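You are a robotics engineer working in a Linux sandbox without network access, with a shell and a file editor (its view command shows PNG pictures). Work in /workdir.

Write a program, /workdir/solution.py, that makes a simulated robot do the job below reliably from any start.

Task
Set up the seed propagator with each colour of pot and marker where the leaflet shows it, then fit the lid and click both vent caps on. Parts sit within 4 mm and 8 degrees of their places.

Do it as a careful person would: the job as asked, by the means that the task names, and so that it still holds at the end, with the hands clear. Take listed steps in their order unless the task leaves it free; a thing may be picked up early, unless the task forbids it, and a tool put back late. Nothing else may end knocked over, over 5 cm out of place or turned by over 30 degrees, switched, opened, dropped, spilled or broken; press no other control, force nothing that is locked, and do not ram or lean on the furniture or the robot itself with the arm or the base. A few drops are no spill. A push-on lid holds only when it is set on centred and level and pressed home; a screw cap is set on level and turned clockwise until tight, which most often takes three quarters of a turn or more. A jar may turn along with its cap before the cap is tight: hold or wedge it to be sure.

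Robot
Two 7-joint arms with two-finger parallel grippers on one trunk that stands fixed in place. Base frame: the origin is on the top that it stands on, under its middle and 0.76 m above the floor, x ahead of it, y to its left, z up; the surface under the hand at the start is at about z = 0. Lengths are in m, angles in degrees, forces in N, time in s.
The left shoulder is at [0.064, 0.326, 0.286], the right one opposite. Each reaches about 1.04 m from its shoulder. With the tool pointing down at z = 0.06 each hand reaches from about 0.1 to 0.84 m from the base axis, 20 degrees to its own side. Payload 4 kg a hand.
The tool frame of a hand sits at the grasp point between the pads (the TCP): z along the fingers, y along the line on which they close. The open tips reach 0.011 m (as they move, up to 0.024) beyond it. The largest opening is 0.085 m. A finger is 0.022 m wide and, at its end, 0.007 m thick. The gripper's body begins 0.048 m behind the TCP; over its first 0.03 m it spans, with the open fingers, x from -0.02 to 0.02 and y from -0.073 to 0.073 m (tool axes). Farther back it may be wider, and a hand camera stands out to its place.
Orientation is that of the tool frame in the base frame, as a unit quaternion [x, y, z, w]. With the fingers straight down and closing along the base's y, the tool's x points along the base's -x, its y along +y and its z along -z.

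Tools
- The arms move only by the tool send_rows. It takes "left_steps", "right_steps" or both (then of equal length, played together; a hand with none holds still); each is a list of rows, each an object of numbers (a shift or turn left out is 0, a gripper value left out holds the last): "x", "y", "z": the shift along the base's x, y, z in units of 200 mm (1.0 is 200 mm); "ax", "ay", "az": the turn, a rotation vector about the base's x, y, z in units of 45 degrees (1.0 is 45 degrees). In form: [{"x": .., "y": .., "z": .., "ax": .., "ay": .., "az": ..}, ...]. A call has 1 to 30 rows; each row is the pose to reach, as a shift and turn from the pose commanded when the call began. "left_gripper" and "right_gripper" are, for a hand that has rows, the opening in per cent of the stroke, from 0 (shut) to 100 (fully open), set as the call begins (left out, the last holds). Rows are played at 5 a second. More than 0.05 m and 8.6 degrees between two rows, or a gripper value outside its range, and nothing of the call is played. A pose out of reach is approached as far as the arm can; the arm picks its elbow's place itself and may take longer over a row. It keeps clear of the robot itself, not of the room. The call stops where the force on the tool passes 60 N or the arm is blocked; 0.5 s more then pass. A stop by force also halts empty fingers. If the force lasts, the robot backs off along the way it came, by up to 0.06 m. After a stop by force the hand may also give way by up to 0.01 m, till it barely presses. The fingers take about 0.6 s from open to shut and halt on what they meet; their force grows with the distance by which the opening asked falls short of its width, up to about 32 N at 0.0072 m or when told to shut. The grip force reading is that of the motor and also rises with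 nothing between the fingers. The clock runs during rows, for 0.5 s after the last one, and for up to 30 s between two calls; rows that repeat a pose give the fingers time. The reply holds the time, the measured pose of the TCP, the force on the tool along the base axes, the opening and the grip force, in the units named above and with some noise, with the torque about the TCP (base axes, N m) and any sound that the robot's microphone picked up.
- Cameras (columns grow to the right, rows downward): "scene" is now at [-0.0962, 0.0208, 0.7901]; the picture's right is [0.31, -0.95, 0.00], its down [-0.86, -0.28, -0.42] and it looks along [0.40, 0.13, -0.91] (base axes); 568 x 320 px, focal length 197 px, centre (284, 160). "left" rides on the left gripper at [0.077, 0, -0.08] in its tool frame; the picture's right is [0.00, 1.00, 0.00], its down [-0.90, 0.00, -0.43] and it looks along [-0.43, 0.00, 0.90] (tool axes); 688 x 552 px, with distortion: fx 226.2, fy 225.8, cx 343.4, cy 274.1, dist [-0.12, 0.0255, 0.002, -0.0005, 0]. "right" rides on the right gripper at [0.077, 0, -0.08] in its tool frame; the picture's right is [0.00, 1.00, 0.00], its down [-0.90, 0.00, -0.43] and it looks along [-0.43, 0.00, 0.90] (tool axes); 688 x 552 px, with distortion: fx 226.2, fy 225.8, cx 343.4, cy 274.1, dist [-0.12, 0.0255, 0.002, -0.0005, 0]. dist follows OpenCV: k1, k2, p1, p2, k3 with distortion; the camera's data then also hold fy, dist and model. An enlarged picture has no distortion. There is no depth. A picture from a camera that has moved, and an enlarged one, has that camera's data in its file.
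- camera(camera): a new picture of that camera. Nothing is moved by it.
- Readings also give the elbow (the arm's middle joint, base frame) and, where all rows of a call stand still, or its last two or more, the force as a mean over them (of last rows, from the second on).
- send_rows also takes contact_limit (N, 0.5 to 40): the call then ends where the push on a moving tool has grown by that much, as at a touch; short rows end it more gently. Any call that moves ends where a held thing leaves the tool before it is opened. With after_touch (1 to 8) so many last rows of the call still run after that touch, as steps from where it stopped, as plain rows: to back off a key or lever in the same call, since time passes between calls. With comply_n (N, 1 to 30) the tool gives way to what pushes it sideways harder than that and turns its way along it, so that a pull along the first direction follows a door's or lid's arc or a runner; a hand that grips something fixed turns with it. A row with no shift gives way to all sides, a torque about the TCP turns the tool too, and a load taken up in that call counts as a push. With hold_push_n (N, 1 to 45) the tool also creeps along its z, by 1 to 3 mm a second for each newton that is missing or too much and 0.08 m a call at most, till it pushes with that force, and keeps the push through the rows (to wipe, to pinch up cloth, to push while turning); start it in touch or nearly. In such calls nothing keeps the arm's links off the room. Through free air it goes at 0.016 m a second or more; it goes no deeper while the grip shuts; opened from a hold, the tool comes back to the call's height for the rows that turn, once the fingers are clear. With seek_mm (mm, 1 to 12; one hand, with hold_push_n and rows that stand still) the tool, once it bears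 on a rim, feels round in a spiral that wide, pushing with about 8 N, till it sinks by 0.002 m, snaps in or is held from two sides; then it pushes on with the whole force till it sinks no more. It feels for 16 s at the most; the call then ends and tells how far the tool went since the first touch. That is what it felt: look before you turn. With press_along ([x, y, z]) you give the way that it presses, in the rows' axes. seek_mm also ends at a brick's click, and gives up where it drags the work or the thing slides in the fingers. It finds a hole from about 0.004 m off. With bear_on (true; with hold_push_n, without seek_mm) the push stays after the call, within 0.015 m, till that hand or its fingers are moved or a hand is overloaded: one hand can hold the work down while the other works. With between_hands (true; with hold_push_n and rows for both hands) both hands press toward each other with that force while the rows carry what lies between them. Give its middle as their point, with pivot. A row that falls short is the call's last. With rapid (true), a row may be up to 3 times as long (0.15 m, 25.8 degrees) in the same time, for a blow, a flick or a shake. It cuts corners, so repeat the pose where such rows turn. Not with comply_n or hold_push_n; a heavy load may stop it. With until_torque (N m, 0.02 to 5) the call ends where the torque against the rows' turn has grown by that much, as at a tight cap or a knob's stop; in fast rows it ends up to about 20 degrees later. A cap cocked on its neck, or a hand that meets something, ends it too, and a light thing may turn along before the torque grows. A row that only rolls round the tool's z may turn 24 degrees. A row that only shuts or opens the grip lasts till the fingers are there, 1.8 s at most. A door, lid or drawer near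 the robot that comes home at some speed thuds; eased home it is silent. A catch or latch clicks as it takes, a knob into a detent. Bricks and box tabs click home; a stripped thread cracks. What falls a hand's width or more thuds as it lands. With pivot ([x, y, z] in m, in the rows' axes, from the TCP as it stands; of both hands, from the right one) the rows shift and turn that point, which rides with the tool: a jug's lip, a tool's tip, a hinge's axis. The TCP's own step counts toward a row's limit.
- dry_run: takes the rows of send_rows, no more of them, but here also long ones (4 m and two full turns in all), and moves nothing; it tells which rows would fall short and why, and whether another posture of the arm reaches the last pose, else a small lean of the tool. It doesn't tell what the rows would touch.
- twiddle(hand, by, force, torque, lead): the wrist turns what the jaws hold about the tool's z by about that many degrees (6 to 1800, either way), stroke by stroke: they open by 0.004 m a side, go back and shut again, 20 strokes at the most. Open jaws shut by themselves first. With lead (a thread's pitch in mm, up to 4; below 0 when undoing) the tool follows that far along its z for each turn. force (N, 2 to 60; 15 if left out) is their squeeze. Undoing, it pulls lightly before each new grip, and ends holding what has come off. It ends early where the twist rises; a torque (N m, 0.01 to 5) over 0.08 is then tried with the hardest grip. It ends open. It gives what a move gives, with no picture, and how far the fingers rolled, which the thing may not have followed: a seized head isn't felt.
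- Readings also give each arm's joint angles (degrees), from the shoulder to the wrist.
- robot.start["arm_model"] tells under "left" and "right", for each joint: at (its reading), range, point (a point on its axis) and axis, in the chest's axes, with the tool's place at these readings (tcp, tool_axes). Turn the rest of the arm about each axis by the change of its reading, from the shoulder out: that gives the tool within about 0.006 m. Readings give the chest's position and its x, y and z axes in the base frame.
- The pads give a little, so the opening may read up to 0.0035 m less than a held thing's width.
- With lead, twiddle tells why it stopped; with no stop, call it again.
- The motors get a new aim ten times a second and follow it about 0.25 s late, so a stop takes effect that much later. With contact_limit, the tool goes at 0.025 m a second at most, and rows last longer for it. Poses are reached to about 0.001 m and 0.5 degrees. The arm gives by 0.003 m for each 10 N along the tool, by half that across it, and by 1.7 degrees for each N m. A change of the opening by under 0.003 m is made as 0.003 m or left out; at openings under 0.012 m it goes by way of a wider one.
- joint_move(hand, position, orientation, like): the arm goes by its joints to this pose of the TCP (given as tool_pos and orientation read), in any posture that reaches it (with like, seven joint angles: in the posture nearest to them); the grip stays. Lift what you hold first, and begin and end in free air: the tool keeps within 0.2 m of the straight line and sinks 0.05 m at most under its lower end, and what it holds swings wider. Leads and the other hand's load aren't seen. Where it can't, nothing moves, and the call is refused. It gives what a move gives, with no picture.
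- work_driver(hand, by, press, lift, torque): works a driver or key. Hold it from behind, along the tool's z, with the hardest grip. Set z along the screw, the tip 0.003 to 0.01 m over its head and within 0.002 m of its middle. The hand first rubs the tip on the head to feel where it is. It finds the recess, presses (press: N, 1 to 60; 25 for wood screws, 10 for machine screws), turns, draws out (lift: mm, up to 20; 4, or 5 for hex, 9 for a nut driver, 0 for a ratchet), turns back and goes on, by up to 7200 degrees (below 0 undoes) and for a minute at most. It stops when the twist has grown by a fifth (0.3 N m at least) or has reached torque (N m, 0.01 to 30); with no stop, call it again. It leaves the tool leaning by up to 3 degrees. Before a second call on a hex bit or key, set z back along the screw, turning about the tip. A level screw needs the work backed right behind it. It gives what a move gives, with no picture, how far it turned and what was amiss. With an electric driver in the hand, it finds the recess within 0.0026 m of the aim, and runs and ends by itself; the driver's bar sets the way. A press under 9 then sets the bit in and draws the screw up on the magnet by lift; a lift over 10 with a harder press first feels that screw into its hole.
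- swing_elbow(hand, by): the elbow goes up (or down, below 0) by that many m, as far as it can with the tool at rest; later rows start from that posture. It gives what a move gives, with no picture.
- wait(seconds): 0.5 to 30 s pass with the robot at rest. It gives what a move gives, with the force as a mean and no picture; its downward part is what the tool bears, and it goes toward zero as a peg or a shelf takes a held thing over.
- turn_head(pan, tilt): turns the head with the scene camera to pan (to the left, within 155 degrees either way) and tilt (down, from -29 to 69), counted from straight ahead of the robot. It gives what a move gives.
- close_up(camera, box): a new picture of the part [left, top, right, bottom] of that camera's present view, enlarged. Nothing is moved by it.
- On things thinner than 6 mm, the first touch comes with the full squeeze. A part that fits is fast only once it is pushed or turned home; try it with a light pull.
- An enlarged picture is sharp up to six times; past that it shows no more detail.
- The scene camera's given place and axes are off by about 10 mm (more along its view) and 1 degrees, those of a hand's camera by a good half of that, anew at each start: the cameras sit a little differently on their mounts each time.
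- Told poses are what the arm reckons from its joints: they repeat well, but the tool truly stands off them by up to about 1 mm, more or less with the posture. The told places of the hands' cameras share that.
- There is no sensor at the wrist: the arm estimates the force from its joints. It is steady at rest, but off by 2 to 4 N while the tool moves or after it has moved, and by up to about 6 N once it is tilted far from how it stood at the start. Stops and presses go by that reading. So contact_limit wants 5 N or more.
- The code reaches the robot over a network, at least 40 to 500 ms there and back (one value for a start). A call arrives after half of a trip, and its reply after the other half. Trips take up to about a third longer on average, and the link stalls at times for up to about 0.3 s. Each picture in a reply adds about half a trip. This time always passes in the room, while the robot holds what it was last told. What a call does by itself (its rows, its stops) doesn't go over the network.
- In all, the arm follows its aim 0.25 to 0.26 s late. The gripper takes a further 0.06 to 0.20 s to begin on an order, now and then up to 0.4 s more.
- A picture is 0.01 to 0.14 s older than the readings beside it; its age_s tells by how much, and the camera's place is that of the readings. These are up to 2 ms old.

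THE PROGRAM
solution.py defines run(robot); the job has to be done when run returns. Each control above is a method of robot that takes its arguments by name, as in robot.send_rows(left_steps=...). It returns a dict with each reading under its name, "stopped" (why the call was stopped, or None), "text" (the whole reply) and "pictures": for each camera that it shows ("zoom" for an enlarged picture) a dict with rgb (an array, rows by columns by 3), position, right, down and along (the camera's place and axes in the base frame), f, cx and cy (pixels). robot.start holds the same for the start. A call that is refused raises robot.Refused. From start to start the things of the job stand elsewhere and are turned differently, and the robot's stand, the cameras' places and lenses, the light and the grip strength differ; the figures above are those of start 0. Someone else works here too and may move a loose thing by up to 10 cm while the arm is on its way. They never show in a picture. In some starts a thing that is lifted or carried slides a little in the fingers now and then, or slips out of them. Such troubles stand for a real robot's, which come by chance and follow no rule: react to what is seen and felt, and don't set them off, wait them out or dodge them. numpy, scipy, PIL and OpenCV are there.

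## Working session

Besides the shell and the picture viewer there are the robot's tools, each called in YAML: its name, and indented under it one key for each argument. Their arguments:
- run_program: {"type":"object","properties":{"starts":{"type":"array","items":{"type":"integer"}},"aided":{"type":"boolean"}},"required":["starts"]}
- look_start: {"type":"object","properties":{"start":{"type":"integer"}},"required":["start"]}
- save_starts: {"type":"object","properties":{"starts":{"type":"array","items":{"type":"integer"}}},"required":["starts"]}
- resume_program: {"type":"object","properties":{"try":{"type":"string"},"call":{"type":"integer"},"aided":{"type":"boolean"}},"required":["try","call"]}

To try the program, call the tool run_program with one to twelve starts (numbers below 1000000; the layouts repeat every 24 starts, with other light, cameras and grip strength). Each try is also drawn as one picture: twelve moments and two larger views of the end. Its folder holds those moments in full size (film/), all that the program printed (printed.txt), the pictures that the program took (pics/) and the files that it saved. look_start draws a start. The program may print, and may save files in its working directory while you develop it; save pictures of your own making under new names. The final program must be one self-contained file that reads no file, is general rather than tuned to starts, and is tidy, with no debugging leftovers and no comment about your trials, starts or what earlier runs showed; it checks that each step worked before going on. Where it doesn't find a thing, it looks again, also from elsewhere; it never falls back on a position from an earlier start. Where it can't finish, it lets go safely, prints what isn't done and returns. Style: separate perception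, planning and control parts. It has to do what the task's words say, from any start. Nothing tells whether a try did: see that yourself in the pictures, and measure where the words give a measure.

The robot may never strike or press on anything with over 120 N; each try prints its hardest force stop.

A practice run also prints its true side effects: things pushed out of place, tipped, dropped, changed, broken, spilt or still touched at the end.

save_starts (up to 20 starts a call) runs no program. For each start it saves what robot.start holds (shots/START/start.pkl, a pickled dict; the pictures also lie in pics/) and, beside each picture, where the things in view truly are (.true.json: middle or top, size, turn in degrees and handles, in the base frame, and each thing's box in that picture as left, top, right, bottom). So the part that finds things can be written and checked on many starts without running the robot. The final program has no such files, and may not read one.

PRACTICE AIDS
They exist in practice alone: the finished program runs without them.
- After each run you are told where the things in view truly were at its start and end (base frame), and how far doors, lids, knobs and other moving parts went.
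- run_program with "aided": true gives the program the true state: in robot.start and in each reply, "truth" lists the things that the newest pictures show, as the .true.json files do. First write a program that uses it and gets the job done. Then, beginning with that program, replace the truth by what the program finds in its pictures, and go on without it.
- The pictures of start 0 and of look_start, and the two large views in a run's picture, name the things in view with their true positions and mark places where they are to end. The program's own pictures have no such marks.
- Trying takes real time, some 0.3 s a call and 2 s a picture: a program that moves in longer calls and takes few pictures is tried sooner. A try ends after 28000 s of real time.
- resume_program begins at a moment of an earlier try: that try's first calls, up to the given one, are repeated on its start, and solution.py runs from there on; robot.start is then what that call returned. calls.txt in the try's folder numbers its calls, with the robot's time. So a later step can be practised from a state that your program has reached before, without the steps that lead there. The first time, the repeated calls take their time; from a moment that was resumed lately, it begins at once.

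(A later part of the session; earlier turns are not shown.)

```bash
cd /workdir; wc -l src/*.py dev/*.py
```

```text
   231 src/a_geometry.py
    99 src/b_shapes.py
   239 src/c_things.py
   222 src/d_vision.py
   137 src/e_search.py
   166 src/f_eyes.py
   282 src/g_planning.py
   103 src/h_control.py
   323 src/i_job.py
     7 dev/build.py
    43 dev/bundle.py
    33 dev/fake.py
    16 dev/layouts.py
    88 dev/lib0.py
    11 dev/m2.py
    39 dev/m3.py
    30 dev/measure_base.py
    32 dev/replay.py
    16 dev/sheet.py
  1802 dev/sol.py
    22 dev/t_plan.py
    17 dev/t_search.py
    40 dev/t_wide.py
   101 dev/trace.py
    10 dev/viz.py
    59 dev/x1.py
     9 dev/x2.py
  4177 total
```

```bash
cd /workdir; cat src/a_geometry.py src/b_shapes.py src/c_things.py
```

```text
"""Sets up a seed propagator as its leaflet shows: pots, markers, lid, vent caps.

Parts of this file: geometry, models of the things, perception, planning, control, the job.
Lengths are in metres. Poses are 4 x 4 matrices in the robot's base frame.
"""
import contextlib
import itertools
from collections import namedtuple
from functools import cached_property, lru_cache

import cv2
import numpy as np
from scipy.optimize import least_squares
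from scipy.spatial.transform import Rotation

# ======================================================================================
# Geometry
# ======================================================================================

MM = 0.001
DEG = np.pi / 180
X, Y, Z = np.eye(3)


class Trouble(Exception):
    """A step could not be done, or did not have its effect."""


def unit(v):
    v = np.asarray(v, float)
    return v / np.maximum(np.linalg.norm(v, axis=-1, keepdims=True), 1e-12)


def dots(a, b):
    return np.einsum("...i,...i->...", a, b)


def angle_between(a, b):
    return np.arccos(np.clip(dots(unit(a), unit(b)), -1, 1))


def compass(count):
    """So many level directions, evenly spread."""
    angles = np.linspace(0, 2 * np.pi, count, endpoint=False)
    return np.c_[np.cos(angles), np.sin(angles), 0 * angles]


def pose(rot=None, pos=(0, 0, 0)):
    out = np.eye(4)
    if rot is not None:
        out[:3, :3] = rot
    out[:3, 3] = pos
    return out


def shift(x=0.0, y=0.0, z=0.0):
    return pose(None, (x, y, z))


def turn(axis, angle):
    return pose(Rotation.from_rotvec(np.multiply(axis, angle)).as_matrix())


def spins(count, share=1.0):
    """So many turns about z, evenly spread over that share of a full turn."""
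    return [turn(Z, 2 * np.pi * share * index / count) for index in range(count)]


def inverse(frame):
    return pose(frame[:3, :3].T, -frame[:3, :3].T @ frame[:3, 3])


def move(frame, points):
    """Points carried by a pose, or by each of a stack of poses."""
    if frame.ndim == 3:
        return points @ frame[:, :3, :3].transpose(0, 2, 1) + frame[:, None, :3, 3]
    return np.asarray(points) @ frame[:3, :3].T + frame[:3, 3]


def from_twist(twist):
    """The pose made of a shift (first three numbers) and a rotation vector (last three)."""
    return pose(Rotation.from_rotvec(twist[3:]).as_matrix(), twist[:3])


def to_twist(frame):
    return np.r_[frame[:3, 3], Rotation.from_matrix(frame[:3, :3]).as_rotvec()]


def aligning(a, b):
    """The smallest turn that takes direction a to direction b."""
    axis = np.cross(unit(a), unit(b))
    if np.linalg.norm(axis) < 1e-9:
        axis = np.cross(a, X if abs(unit(a)[0]) < 0.9 else Y)
    return turn(unit(axis), angle_between(a, b))


def turned_about(frame, rotation, point):
    return shift(*point) @ rotation @ shift(*-np.asarray(point)) @ frame


def raised(frames, rise):
    return shift(z=rise) @ frames


def backed(frames, distance):
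    return frames @ shift(z=-distance)


def tilt_of(frame):
    return angle_between(frame[..., :3, 2], Z)


def yaw_of(frame):
    return np.arctan2(frame[1, 0], frame[0, 0])


def levelled(frame, height):
    return shift(frame[0, 3], frame[1, 3], height) @ turn(Z, yaw_of(frame))


def stiffness(shifts, turns):
    """The information matrix of a pose that is known to so many metres and radians."""
    return np.diag(1 / np.r_[np.broadcast_to(shifts, 3), np.broadcast_to(turns, 3)] ** 2)


def restrained(frame, about, shifts, turns):
    """The same for a thing at this pose, with the shifts and turns counted along the axes of another pose."""
    rot, pos = (inverse(about) @ frame)[:3, :3], (inverse(about) @ frame)[:3, 3]
    carry = np.block([[rot, np.cross(pos, rot.T).T], [0 * rot, rot]])
    return carry.T @ stiffness(shifts, turns) @ carry


class Block:
    """A box with faces along the axes of the thing that it belongs to."""

    def __init__(self, low, high):
        self.middle = np.add(low, high) / 2
        self.half = np.abs(np.subtract(high, low)) / 2

    def distance(self, points):
        out = np.abs(points - self.middle) - self.half
        beyond = np.maximum(out, 0)
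        return np.sqrt(dots(beyond, beyond)) + np.minimum(np.maximum(np.maximum(out[..., 0], out[..., 1]), out[..., 2]), 0)

    def cuts(self, starts, spans, shrink):
        """Which of the segments pass through the box, made smaller by shrink."""
        half = np.maximum(self.half - shrink, 1e-4)
        spans = np.where(np.abs(spans) < 1e-12, 1e-12, spans)
        a, b = (self.middle - half - starts) / spans, (self.middle + half - starts) / spans
        return np.maximum(np.minimum(a, b).max(axis=-1), 0) < np.minimum(np.maximum(a, b).min(axis=-1), 1)

    def corners(self):
        return self.middle + self.half * np.array(list(itertools.product((-1, 1), repeat=3)))

    def surface(self, spacing):
        lines = [np.linspace(-1, 1, int(np.ceil(2 * half / spacing)) + 1) for half in self.half]
        grid = np.array(list(itertools.product(*lines)))
        return self.middle + self.half * grid[np.abs(grid).max(axis=1) == 1]


class Tube:
    """A cylinder along z, hollow if it has a bore."""

    def __init__(self, radius, low, high, bore=0.0, at=(0.0, 0.0)):
        self.middle = np.array([at[0], at[1], (low + high) / 2])
        self.radius, self.bore, self.half = radius, bore, (high - low) / 2

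    def distance(self, points):
        rel = points - self.middle
        side, end = np.hypot(rel[..., 0], rel[..., 1]) - self.radius, np.abs(rel[..., 2]) - self.half
        return np.hypot(np.maximum(side, 0), np.maximum(end, 0)) + np.minimum(np.maximum(side, end), 0)

    def cuts(self, starts, spans, shrink):
        """Which of the segments pass through the wall, made smaller by shrink."""
        rel, half = starts - self.middle, max(self.half - shrink, 1e-4)
        rise = np.where(np.abs(spans[:, 2]) < 1e-12, 1e-12, spans[:, 2])
        a, b = (-half - rel[:, 2]) / rise, (half - rel[:, 2]) / rise
        square = np.maximum(dots(spans[:, :2], spans[:, :2]), 1e-12)
        nearest = -dots(rel[:, :2], spans[:, :2]) / square
        miss = dots(rel[:, :2], rel[:, :2]) - nearest ** 2 * square
        chord = np.sqrt(np.maximum((self.radius - shrink) ** 2 - miss, 0) / square)
        enter = np.maximum(np.maximum(np.minimum(a, b), nearest - chord), 0)
        leave = np.minimum(np.minimum(np.maximum(a, b), nearest + chord), 1)
        widest = miss + square * np.maximum((enter - nearest) ** 2, (leave - nearest) ** 2)
        return (enter < leave) & ((self.bore == 0) | (widest > (self.bore + shrink) ** 2))

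    def corners(self):
        ring = self.radius * compass(20)
        return self.middle + np.r_[ring - self.half * Z, ring + self.half * Z]

    def surface(self, spacing):
        ring = self.radius * compass(max(8, int(2 * np.pi * self.radius / spacing)))
        heights = np.linspace(-self.half, self.half, int(np.ceil(2 * self.half / spacing)) + 1)
        return self.middle + np.concatenate([ring + height * Z for height in heights])


class Body:
    """Solids at a pose: something that hides things or is in the way."""

    def __init__(self, name, frame, solids):
        self.name, self.frame, self.solids = name, frame, solids
        corners = np.concatenate([solid.corners() for solid in solids])
        self.bounds = Block(corners.min(axis=0), corners.max(axis=0))

    def distance(self, points, exact_within=0.05):
        local = move(inverse(self.frame), points)
        found = self.bounds.distance(local)
        near = found < exact_within
        if near.any():
            found[near] = np.min([solid.distance(local[near]) for solid in self.solids], axis=0)
        return found

    def cuts(self, starts, ends, shrink=0.0):
        back = inverse(self.frame)
        starts, ends = np.broadcast_arrays(move(back, starts), move(back, ends))
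        found = self.bounds.cuts(starts, ends - starts, min(shrink, 0))
        if found.any():
            starts, ends = starts[found], ends[found]
            found[found] = np.any([solid.cuts(starts, ends - starts, shrink) for solid in self.solids], axis=0)
        return found


def distance_to_line(points, start, end):
    along = np.clip(dots(points - start, end - start) / dots(end - start, end - start), 0, 1)
    return np.linalg.norm(points - start - along[..., None] * (end - start), axis=-1)


def rod(name, start, end, radius):
    """A round body from one point to another, and its radius beyond both."""
    length = np.linalg.norm(np.subtract(end, start))
    return Body(name, shift(*start) @ aligning(Z, np.subtract(end, start)), [Tube(radius, -radius, length + radius)])


# ======================================================================================
# Models of the things
# ======================================================================================

DARK = 0.3      # brightness of soil and print, as a share of the plastic's
STEP = 2 * MM   # spacing of the points along an edge


def edge(points, along, first, second, convex=True, bare=False):
    """Points on an edge between two faces, each (normal, way into the face, width, tone).

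    A bare edge stands against another colour even where its own thing lies behind it.
    """
    count = len(points)
    fields = dict(point=points, along=np.broadcast_to(along, (count, 3)),
                  convex=np.full(count, convex), bare=np.full(count, bare))
    for index, key in enumerate(("normal", "inward", "width", "tone")):
        size = (count, 3) if index < 2 else (count,)
        fields[key] = np.stack([np.broadcast_to(face[index], size) for face in (first, second)], axis=1)
    return fields


def sweep(profile, stations, tones=None, bare=()):
    """The edges made by a profile of (outward, up) points that runs with the solid on its left."""
    profile = np.asarray(profile, float)
    runs = np.diff(profile, axis=0)
    tones = tones or [1.0] * len(runs)
    edges = []
    for index in range(1, len(runs)):
        origins, outward = stations(profile[index, 0])
        faces = []
        for side, sign in ((index - 1, -1), (index, 1)):
            out, up = unit(runs[side])
            faces.append((up * outward - out * Z, sign * (out * outward + up * Z), np.hypot(*runs[side]), tones[side]))
        convex = runs[index - 1, 0] * runs[index, 1] > runs[index - 1, 1] * runs[index, 0]
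        edges.append(edge(origins + profile[index, 1] * Z, np.cross(Z, outward), *faces, convex, index in bare))
    return edges


def circle(at=(0.0, 0.0), step=STEP):
    def stations(radius):
        outward = compass(max(12, int(2 * np.pi * radius / step)))
        return radius * outward + (at[0], at[1], 0), outward
    return stations


def rectangle(half_x, half_y, at=(0.0, 0.0), step=3 * STEP, corner=7 * MM):
    def stations(offset):
        origins, outward = [], []
        for way, far, wide in ((X, half_x, half_y), (-X, half_x, half_y), (Y, half_y, half_x), (-Y, half_y, half_x)):
            spots = np.linspace(corner - wide, wide - corner, max(2, int(2 * wide / step)))
            origins.append((far + offset) * way + spots[:, None] * np.cross(Z, way) + (at[0], at[1], 0))
            outward.append(np.tile(way, (len(spots), 1)))
        return np.concatenate(origins), np.concatenate(outward)
    return stations


def plate(outline, half, step=STEP, corner=0.7 * MM):
    """The edges of a plate that is 2 * half thick along y, with an anticlockwise outline in x and z."""
    corners = np.array([(x, 0, z) for x, z in outline])
    runs = np.roll(corners, -1, axis=0) - corners
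    lengths, ways = np.linalg.norm(runs, axis=1), unit(runs)
    normals = np.cross(Y, ways)
    edges = []
    for index, start in enumerate(corners):
        spots = np.linspace(corner, lengths[index] - corner, max(2, int(lengths[index] / step)))[:, None]
        for side in (Y, -Y):
            edges.append(edge(start + spots * ways[index] + half * side, ways[index],
                              (side, -normals[index], 0.01, 1.0), (normals[index], -side, 2 * half, 1.0)))
        spots = np.linspace(corner - half, half - corner, max(4, int(2 * half / step)))[:, None]
        edges.append(edge(start + spots * Y, Y, (normals[index - 1], -ways[index - 1], lengths[index - 1], 1.0),
                          (normals[index], ways[index], lengths[index], 1.0), ways[index] @ normals[index - 1] < 0))
    return edges


class Shape:
    """What a kind of thing looks like, how much room it takes and how it can be held.

    solids are its coloured parts and hull is all of it. cones are round walls as (radius, z, radius, z),
    soil is a dark face as (radius, z). rests are the ways it may be turned as it lies on a level top,
    and turns are those about its z that leave it looking the same.
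    """

    def __init__(self, edges, solids, rests, hull=None, cones=(), soil=None, turns=1, holds=()):
        self.edges = {key: np.concatenate([part[key] for part in edges]) for key in edges[0]}
        self.solids, self.hull, self.cones, self.soil, self.holds = solids, hull or solids, cones, soil, holds
        self.turns, self.round = spins(turns), turns > 2
        self.corners = np.concatenate([solid.corners() for solid in self.hull])
        self.middle = (self.corners.min(axis=0) + self.corners.max(axis=0)) / 2
        self.reach = np.linalg.norm(self.corners - self.middle, axis=1).max()
        self.surface = np.concatenate([solid.surface(self.reach / 4) for solid in self.hull])
        self.rests = [self.resting(rotation) for rotation in rests]

    def resting(self, rotation):
        """The pose so turned, with the middle above the origin and the lowest point at z = 0."""
        middle = move(rotation, self.middle)
        return shift(-middle[0], -middle[1], -move(rotation, self.corners)[:, 2].min()) @ rotation


DOWN = pose(np.diag([-1.0, 1.0, -1.0]))
WIDEST = 85 * MM
PAD_HALF = 11 * MM


def tip_reach(opening):
    """How far the finger tips reach beyond the tool's point; the fingers swing on 57 mm links."""
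    return min(np.sqrt(57.2 ** 2 - (opening / MM / 2 - 4.9) ** 2) - 32, 24.5) * MM


def pads(opening):
    half, tip = opening / 2, tip_reach(opening)
    return [Block((-PAD_HALF, side * half, tip - 0.044), (PAD_HALF, side * (half + 0.0075), tip)) for side in (-1, 1)]


def knuckles(opening):
    half, tip = opening / 2, tip_reach(opening)
    links = [Block((-0.0195, side * max(half - 0.005, 0), tip - 0.07), (0.0195, side * (half + 0.031), tip - 0.044))
             for side in (-1, 1)]
    wide = max(half + 0.031, 0.063)
    return links + [Block((-0.02, -0.04, -0.08), (0.02, 0.04, -0.048)), Block((-0.02, -wide, -0.11), (0.02, wide, -0.06))]


HOUSING = [Block((-0.056, -0.038, -0.145), (0.04, 0.038, -0.078)), Block((-0.045, -0.045, -0.18), (0.09, 0.045, -0.14))]
CAMERA_CASE = Block((0.04, -0.023, -0.118), (0.1, 0.023, -0.072))
MAST = Body("mast", np.eye(4), [Tube(0.047, 0, 0.09), Block((-0.11, -0.03, 0.06), (0.06, 0.03, 0.105)),
                                Block((-0.2, -0.03, 0.1), (0.025, 0.03, 0.7))])


class Hold:
    """A way to hold a thing: the tool's pose in the thing's frame, and the width between the pads.

    The fingers lean by so much from the thing's z, and cross it at that height, inset from their tips.
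    """

    def __init__(self, width, height, lean, inset=10 * MM, facing=np.eye(4)):
        self.width, self.lean = width, lean
        self.frame = shift(z=height) @ facing @ turn(Y, -lean) @ DOWN @ shift(z=inset - tip_reach(width))

    @classmethod
    def above(cls, width, lowest, lean, inset=10 * MM, facing=np.eye(4)):
        """The hold in which the pads' lowest corner is at the given height."""
        return cls(width, lowest + inset * abs(np.cos(lean)) + PAD_HALF * abs(np.sin(lean)), lean, inset, facing)


def leans(most, step=15):
    return np.arange(-most, most + 1, step) * DEG


def tipped(angle, count):
    return [spin @ turn(Y, angle * DEG) for spin in spins(count)]


def pot_shape():
    foot, wall, collar, bore, neck, top, soil = np.array([22.8, 26.2, 28, 24.4, 42, 54, 48]) * MM
    profile = [(0, 0), (foot, 0), (wall, neck), (collar, neck), (collar, top), (bore, top), (bore, soil)]
    solids = [Tube(foot + (wall - foot) * third / 3, neck * third / 3, neck * (third + 1) / 3) for third in range(3)]
    return Shape(sweep(profile, circle(), bare=(5,)), solids + [Tube(collar, neck, top, bore)],
                 rests=[np.eye(4)] + tipped(17, 8) + tipped(84, 16), soil=(bore, soil), turns=24,
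                 cones=[(foot, 0, wall, neck), (collar, neck, collar, top)],
                 holds=[Hold(2 * collar, (neck + top) / 2, lean, inset=17 * MM) for lean in leans(90)])


def cap_shape():
    radius, wall, top = 19 * MM, 14.6 * MM, 16.2 * MM
    profile = [(0, 0), (radius, 0), (radius, wall)] + [(ring * MM, top) for ring in (14.1, 12.1, 10.4, 5.5, 3.9, 0)]
    return Shape(sweep(profile, circle(step=1.5 * MM), [1, 1, 1, 1, DARK, 1, DARK, 1]), [Tube(radius, 0, wall)],
                 rests=[np.eye(4)] + tipped(25, 8), hull=[Tube(radius, 0, top)], cones=[(radius, 0, radius, wall)],
                 turns=24, holds=[Hold.above(2 * radius, 3 * MM, lean) for lean in leans(45)])


def marker_shape():
    stem, label, neck, top, half = np.array([6, 19, 58, 80, 1.5]) * MM
    outline = [(-stem, 0), (stem, 0), (stem, neck), (label, neck), (label, top), (-label, top), (-label, neck), (-stem, neck)]
    solids = [Block((-stem, -half, 0), (stem, half, neck + MM)), Block((-label, -half, neck), (label, half, top))]
    return Shape(plate(outline, half), solids, rests=spins(12, 0.5) + [spin @ turn(X, 90 * DEG) for spin in spins(24)],
                 turns=2, holds=[Hold.above(2 * half, neck, lean) for lean in leans(45)])


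def fence(half_x, half_y, width, low, high):
    """Four walls round a rectangle."""
    return [wall for side in (-1, 1) for wall in (
        Block((side * half_x, -half_y, low), (side * (half_x - width), half_y, high)),
        Block((-half_x, side * half_y, low), (half_x, side * (half_y - width), high)))]


LID_TOP = 101.4 * MM
NECKS = [(0.0, 75 * MM), (0.0, -75 * MM)]


def lid_shape():
    half_x, half_y, rail, under, over = np.array([95, 118, 3.5, 97.6, 101.1]) * MM
    outer, inner, neck, chamfer = np.array([14.9, 10.4, 112, 1.5]) * MM
    grip_x, grip_y, grip_top = np.array([7.8, 25.6, 126]) * MM
    edges = sweep([(-rail, under), (0, under), (0, over), (-rail, over), (-rail, over - MM)], rectangle(half_x, half_y))
    edges += sweep([(-grip_x, LID_TOP), (0, LID_TOP), (0, grip_top), (-grip_x, grip_top)],
                   rectangle(grip_x, grip_y, step=STEP, corner=2.5 * MM))
    raised = [Block((-grip_x, -grip_y, LID_TOP), (grip_x, grip_y, grip_top))]
    for at in NECKS:
        edges += sweep([(inner, LID_TOP), (outer, LID_TOP), (outer, neck - chamfer), (outer - chamfer, neck),
                        (inner, neck), (inner, LID_TOP), (outer, LID_TOP)], circle(at))
        raised += [Tube(outer, LID_TOP, neck - chamfer, inner, at), Tube(outer - chamfer, LID_TOP, neck, inner, at)]
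    return Shape(edges, raised + fence(half_x, half_y, rail, under, over), rests=spins(36, 0.5), turns=2,
                 hull=raised + [Block((-half_x, -half_y, 0), (half_x, half_y, LID_TOP))],
                 holds=[Hold.above(2 * grip_x, LID_TOP + 4 * MM, lean, facing=turn(Z, 90 * DEG)) for lean in leans(45)])


FLOOR = 16.4 * MM
RINGS = [(side * 44 * MM, row * MM) for row in (74, -34) for side in (-1, 1)]
SLOTS = [(side * 44 * MM, row * MM) for row in (25, -83) for side in (-1, 1)]


def base_shape():
    """x runs to the base's right and y to its back; each slot lies in front of its ring."""
    half_x, half_y, rim, rim_top, rim_chamfer = np.array([101.5, 124.5, 5.3, 26.9, 2.9]) * MM
    outer, inner, ring_top, chamfer = np.array([29.25, 24.4, 34, 2]) * MM
    slot_x, slot_y, slot_top = np.array([10.5, 6, 31.8]) * MM
    edges = sweep([(-rim, 0), (0, 0), (0, rim_top), (rim_chamfer - rim, rim_top), (-rim, rim_top - rim_chamfer),
                   (-rim, FLOOR), (-2 * rim, FLOOR)], rectangle(half_x, half_y))
    solids = [Block((-half_x, -half_y, 0), (half_x, half_y, FLOOR))] + fence(half_x, half_y, rim - MM, 0, rim_top)
    for at in RINGS:
        edges += sweep([(outer + rim, FLOOR), (outer, FLOOR), (outer, ring_top), (inner + chamfer, ring_top),
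                        (inner, ring_top - chamfer), (inner, FLOOR), (inner - rim, FLOOR)], circle(at, 2 * STEP))
        solids += [Tube(outer, FLOOR, ring_top - chamfer, inner, at), Tube(outer, FLOOR, ring_top, inner + chamfer, at)]
    for x, y in SLOTS:
        edges += sweep([(rim, FLOOR), (0, FLOOR), (0, slot_top), (-chamfer, slot_top)],
                       rectangle(slot_x, slot_y, (x, y), STEP, MM))
        solids.append(Block((x - slot_x, y - slot_y, FLOOR), (x + slot_x, y + slot_y, slot_top)))
    return Shape(edges, solids, rests=spins(48))


BOARD_TOP = 10 * MM


def board_shape():
    half_x, half_y = 0.13, 0.15
    return Shape(sweep([(-0.01, 0), (0, 0), (0, BOARD_TOP), (-0.01, BOARD_TOP)], rectangle(half_x, half_y)),
                 [Block((-half_x, -half_y, 0), (half_x, half_y, BOARD_TOP))], rests=spins(24, 0.5), turns=2)


def leaflet_shape():
    """x runs to the reader's right and z up the page. Only its lowest part stands out against the bench."""
    half, height, low, thick = 0.21, 0.297, 0.1, MM
    edges = plate([(-half, 0), (half, 0), (half, low), (-half, low)], thick, step=3 * STEP)
    return Shape([part for part in edges if part["point"][:, 2].min() < low - MM], [Block((-half, -thick, 0), (half, thick, low))],
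                 rests=[turn(Z, yaw * DEG) @ turn(X, -27 * DEG) for yaw in range(-110, -69, 4)],
                 hull=[Block((-half, -thick, 0), (half, thick, height))])


POT, CAP, MARKER, LID = pot_shape(), cap_shape(), marker_shape(), lid_shape()
BASE, BOARD, LEAFLET = base_shape(), board_shape(), leaflet_shape()
HOLDER = Block((-0.011, -0.0065, 0), (0.011, 0.0065, 0.014))
COLOURS = ("red", "white", "blue", "yellow")
BENCH_DEPTH = 0.665


class Thing:
    """One thing. Its frame is None until it is found; it rides along with its carrier, a hand or another thing."""

    def __init__(self, name, shape, colour):
        self.name, self.shape, self.colour = name, shape, colour
        self.carrier = self.local = None
        self.lost = True

    @property
    def frame(self):
        return self.local if self.carrier is None else self.carrier.frame @ self.local

    @frame.setter
    def frame(self, frame):
        self.local = frame if self.carrier is None else inverse(self.carrier.frame) @ frame

    def ride_on(self, carrier):
        frame, self.carrier = self.frame, carrier
        self.frame = frame

    @property
    def middle(self):
        return move(self.frame, self.shape.middle)

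    @property
    def corners(self):
        return move(self.frame, self.shape.corners)

    def body(self, frame=None):
        return Body(self.name, self.frame if frame is None else frame, self.shape.hull)


class Seat:
    """A place for a part: its pose on its host (or on the bench), and how far above that the two first meet."""

    def __init__(self, host, local, entry=0.0):
        self.host, self.local, self.entry = host, local, entry

    @property
    def frame(self):
        return self.local if self.host is None else self.host.frame @ self.local


class Bench:
    """What is known of the bench, the things on it and the room round it."""

    def __init__(self):
        self.base, self.lid = Thing("base", BASE, "green"), Thing("lid", LID, "green")
        self.leaflet = Thing("leaflet", LEAFLET, "white")
        self.boards = [Thing(f"board {number}", BOARD, "board") for number in (1, 2)]
        self.pots = {colour: Thing(f"{colour} pot", POT, colour) for colour in COLOURS}
        self.markers = {colour: Thing(f"{colour} marker", MARKER, colour) for colour in COLOURS}
        self.caps = [Thing(f"vent cap {number}", CAP, "orange") for number in (1, 2)]
        self.parts = [*self.pots.values(), *self.markers.values(), self.lid, *self.caps]
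        self.things = [self.base, self.lid, self.leaflet, *self.pots.values(), *self.markers.values(), *self.caps, *self.boards]
        self.holders = []
        self.ends = {"right": -0.6, "left": 0.5}
        self.unsafe_below = 0.14    # what has not been seen may be as high as the lid

    def bodies(self, without=()):
        return [thing.body() for thing in self.things if thing.frame is not None and thing not in without] + self.holders

    def seats(self, pots, markers):
        """Each part's seat, in the order of the work, given the colours that go into the rings and slots."""
        seats = {self.pots[colour]: Seat(self.base, shift(*at, FLOOR), 18 * MM) for colour, at in zip(pots, RINGS)}
        seats.update({self.markers[colour]: Seat(self.base, shift(*at, FLOOR), 15.5 * MM) for colour, at in zip(markers, SLOTS)})
        seats[self.lid] = Seat(self.base, shift(z=FLOOR), 10.5 * MM)
        seats.update({cap: Seat(self.lid, shift(*at, LID_TOP), 10.5 * MM) for cap, at in zip(self.caps, NECKS)})
        return seats

    def room(self):
        """The top, the walls at its ends and back, and the space taken by what hangs on them."""
        right, left = self.ends["right"], self.ends["left"]
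        spaces = {"top": ((-1, -2, -1), (2, 2, 0)), "back wall": ((BENCH_DEPTH, -2, 0), (2, 2, 2)),
                  "left wall": ((-1, left, 0), (2, 2, 2)), "right wall": ((-1, -2, 0), (2, right, 2)),
                  "drawers": ((0.52, -2, 0.31), (2, 2, 2)), "shelf": ((0.46, -2, 0.83), (2, 2, 2)),
                  "blackboard": ((-1, left - 0.035, 0.42), (2, 2, 2)), "rack": ((-1, -2, 0.2), (-0.01, -0.39, 2)),
                  "cabinet": ((0.24, -2, 0.52), (2, right + 0.175, 2))}
        if self.leaflet.frame is None:
            spaces["back of the bench"] = ((0.45, -2, 0), (2, 2, 0.22))
        return [MAST] + [Body(name, np.eye(4), [Block(*corners)]) for name, corners in spaces.items()]
```

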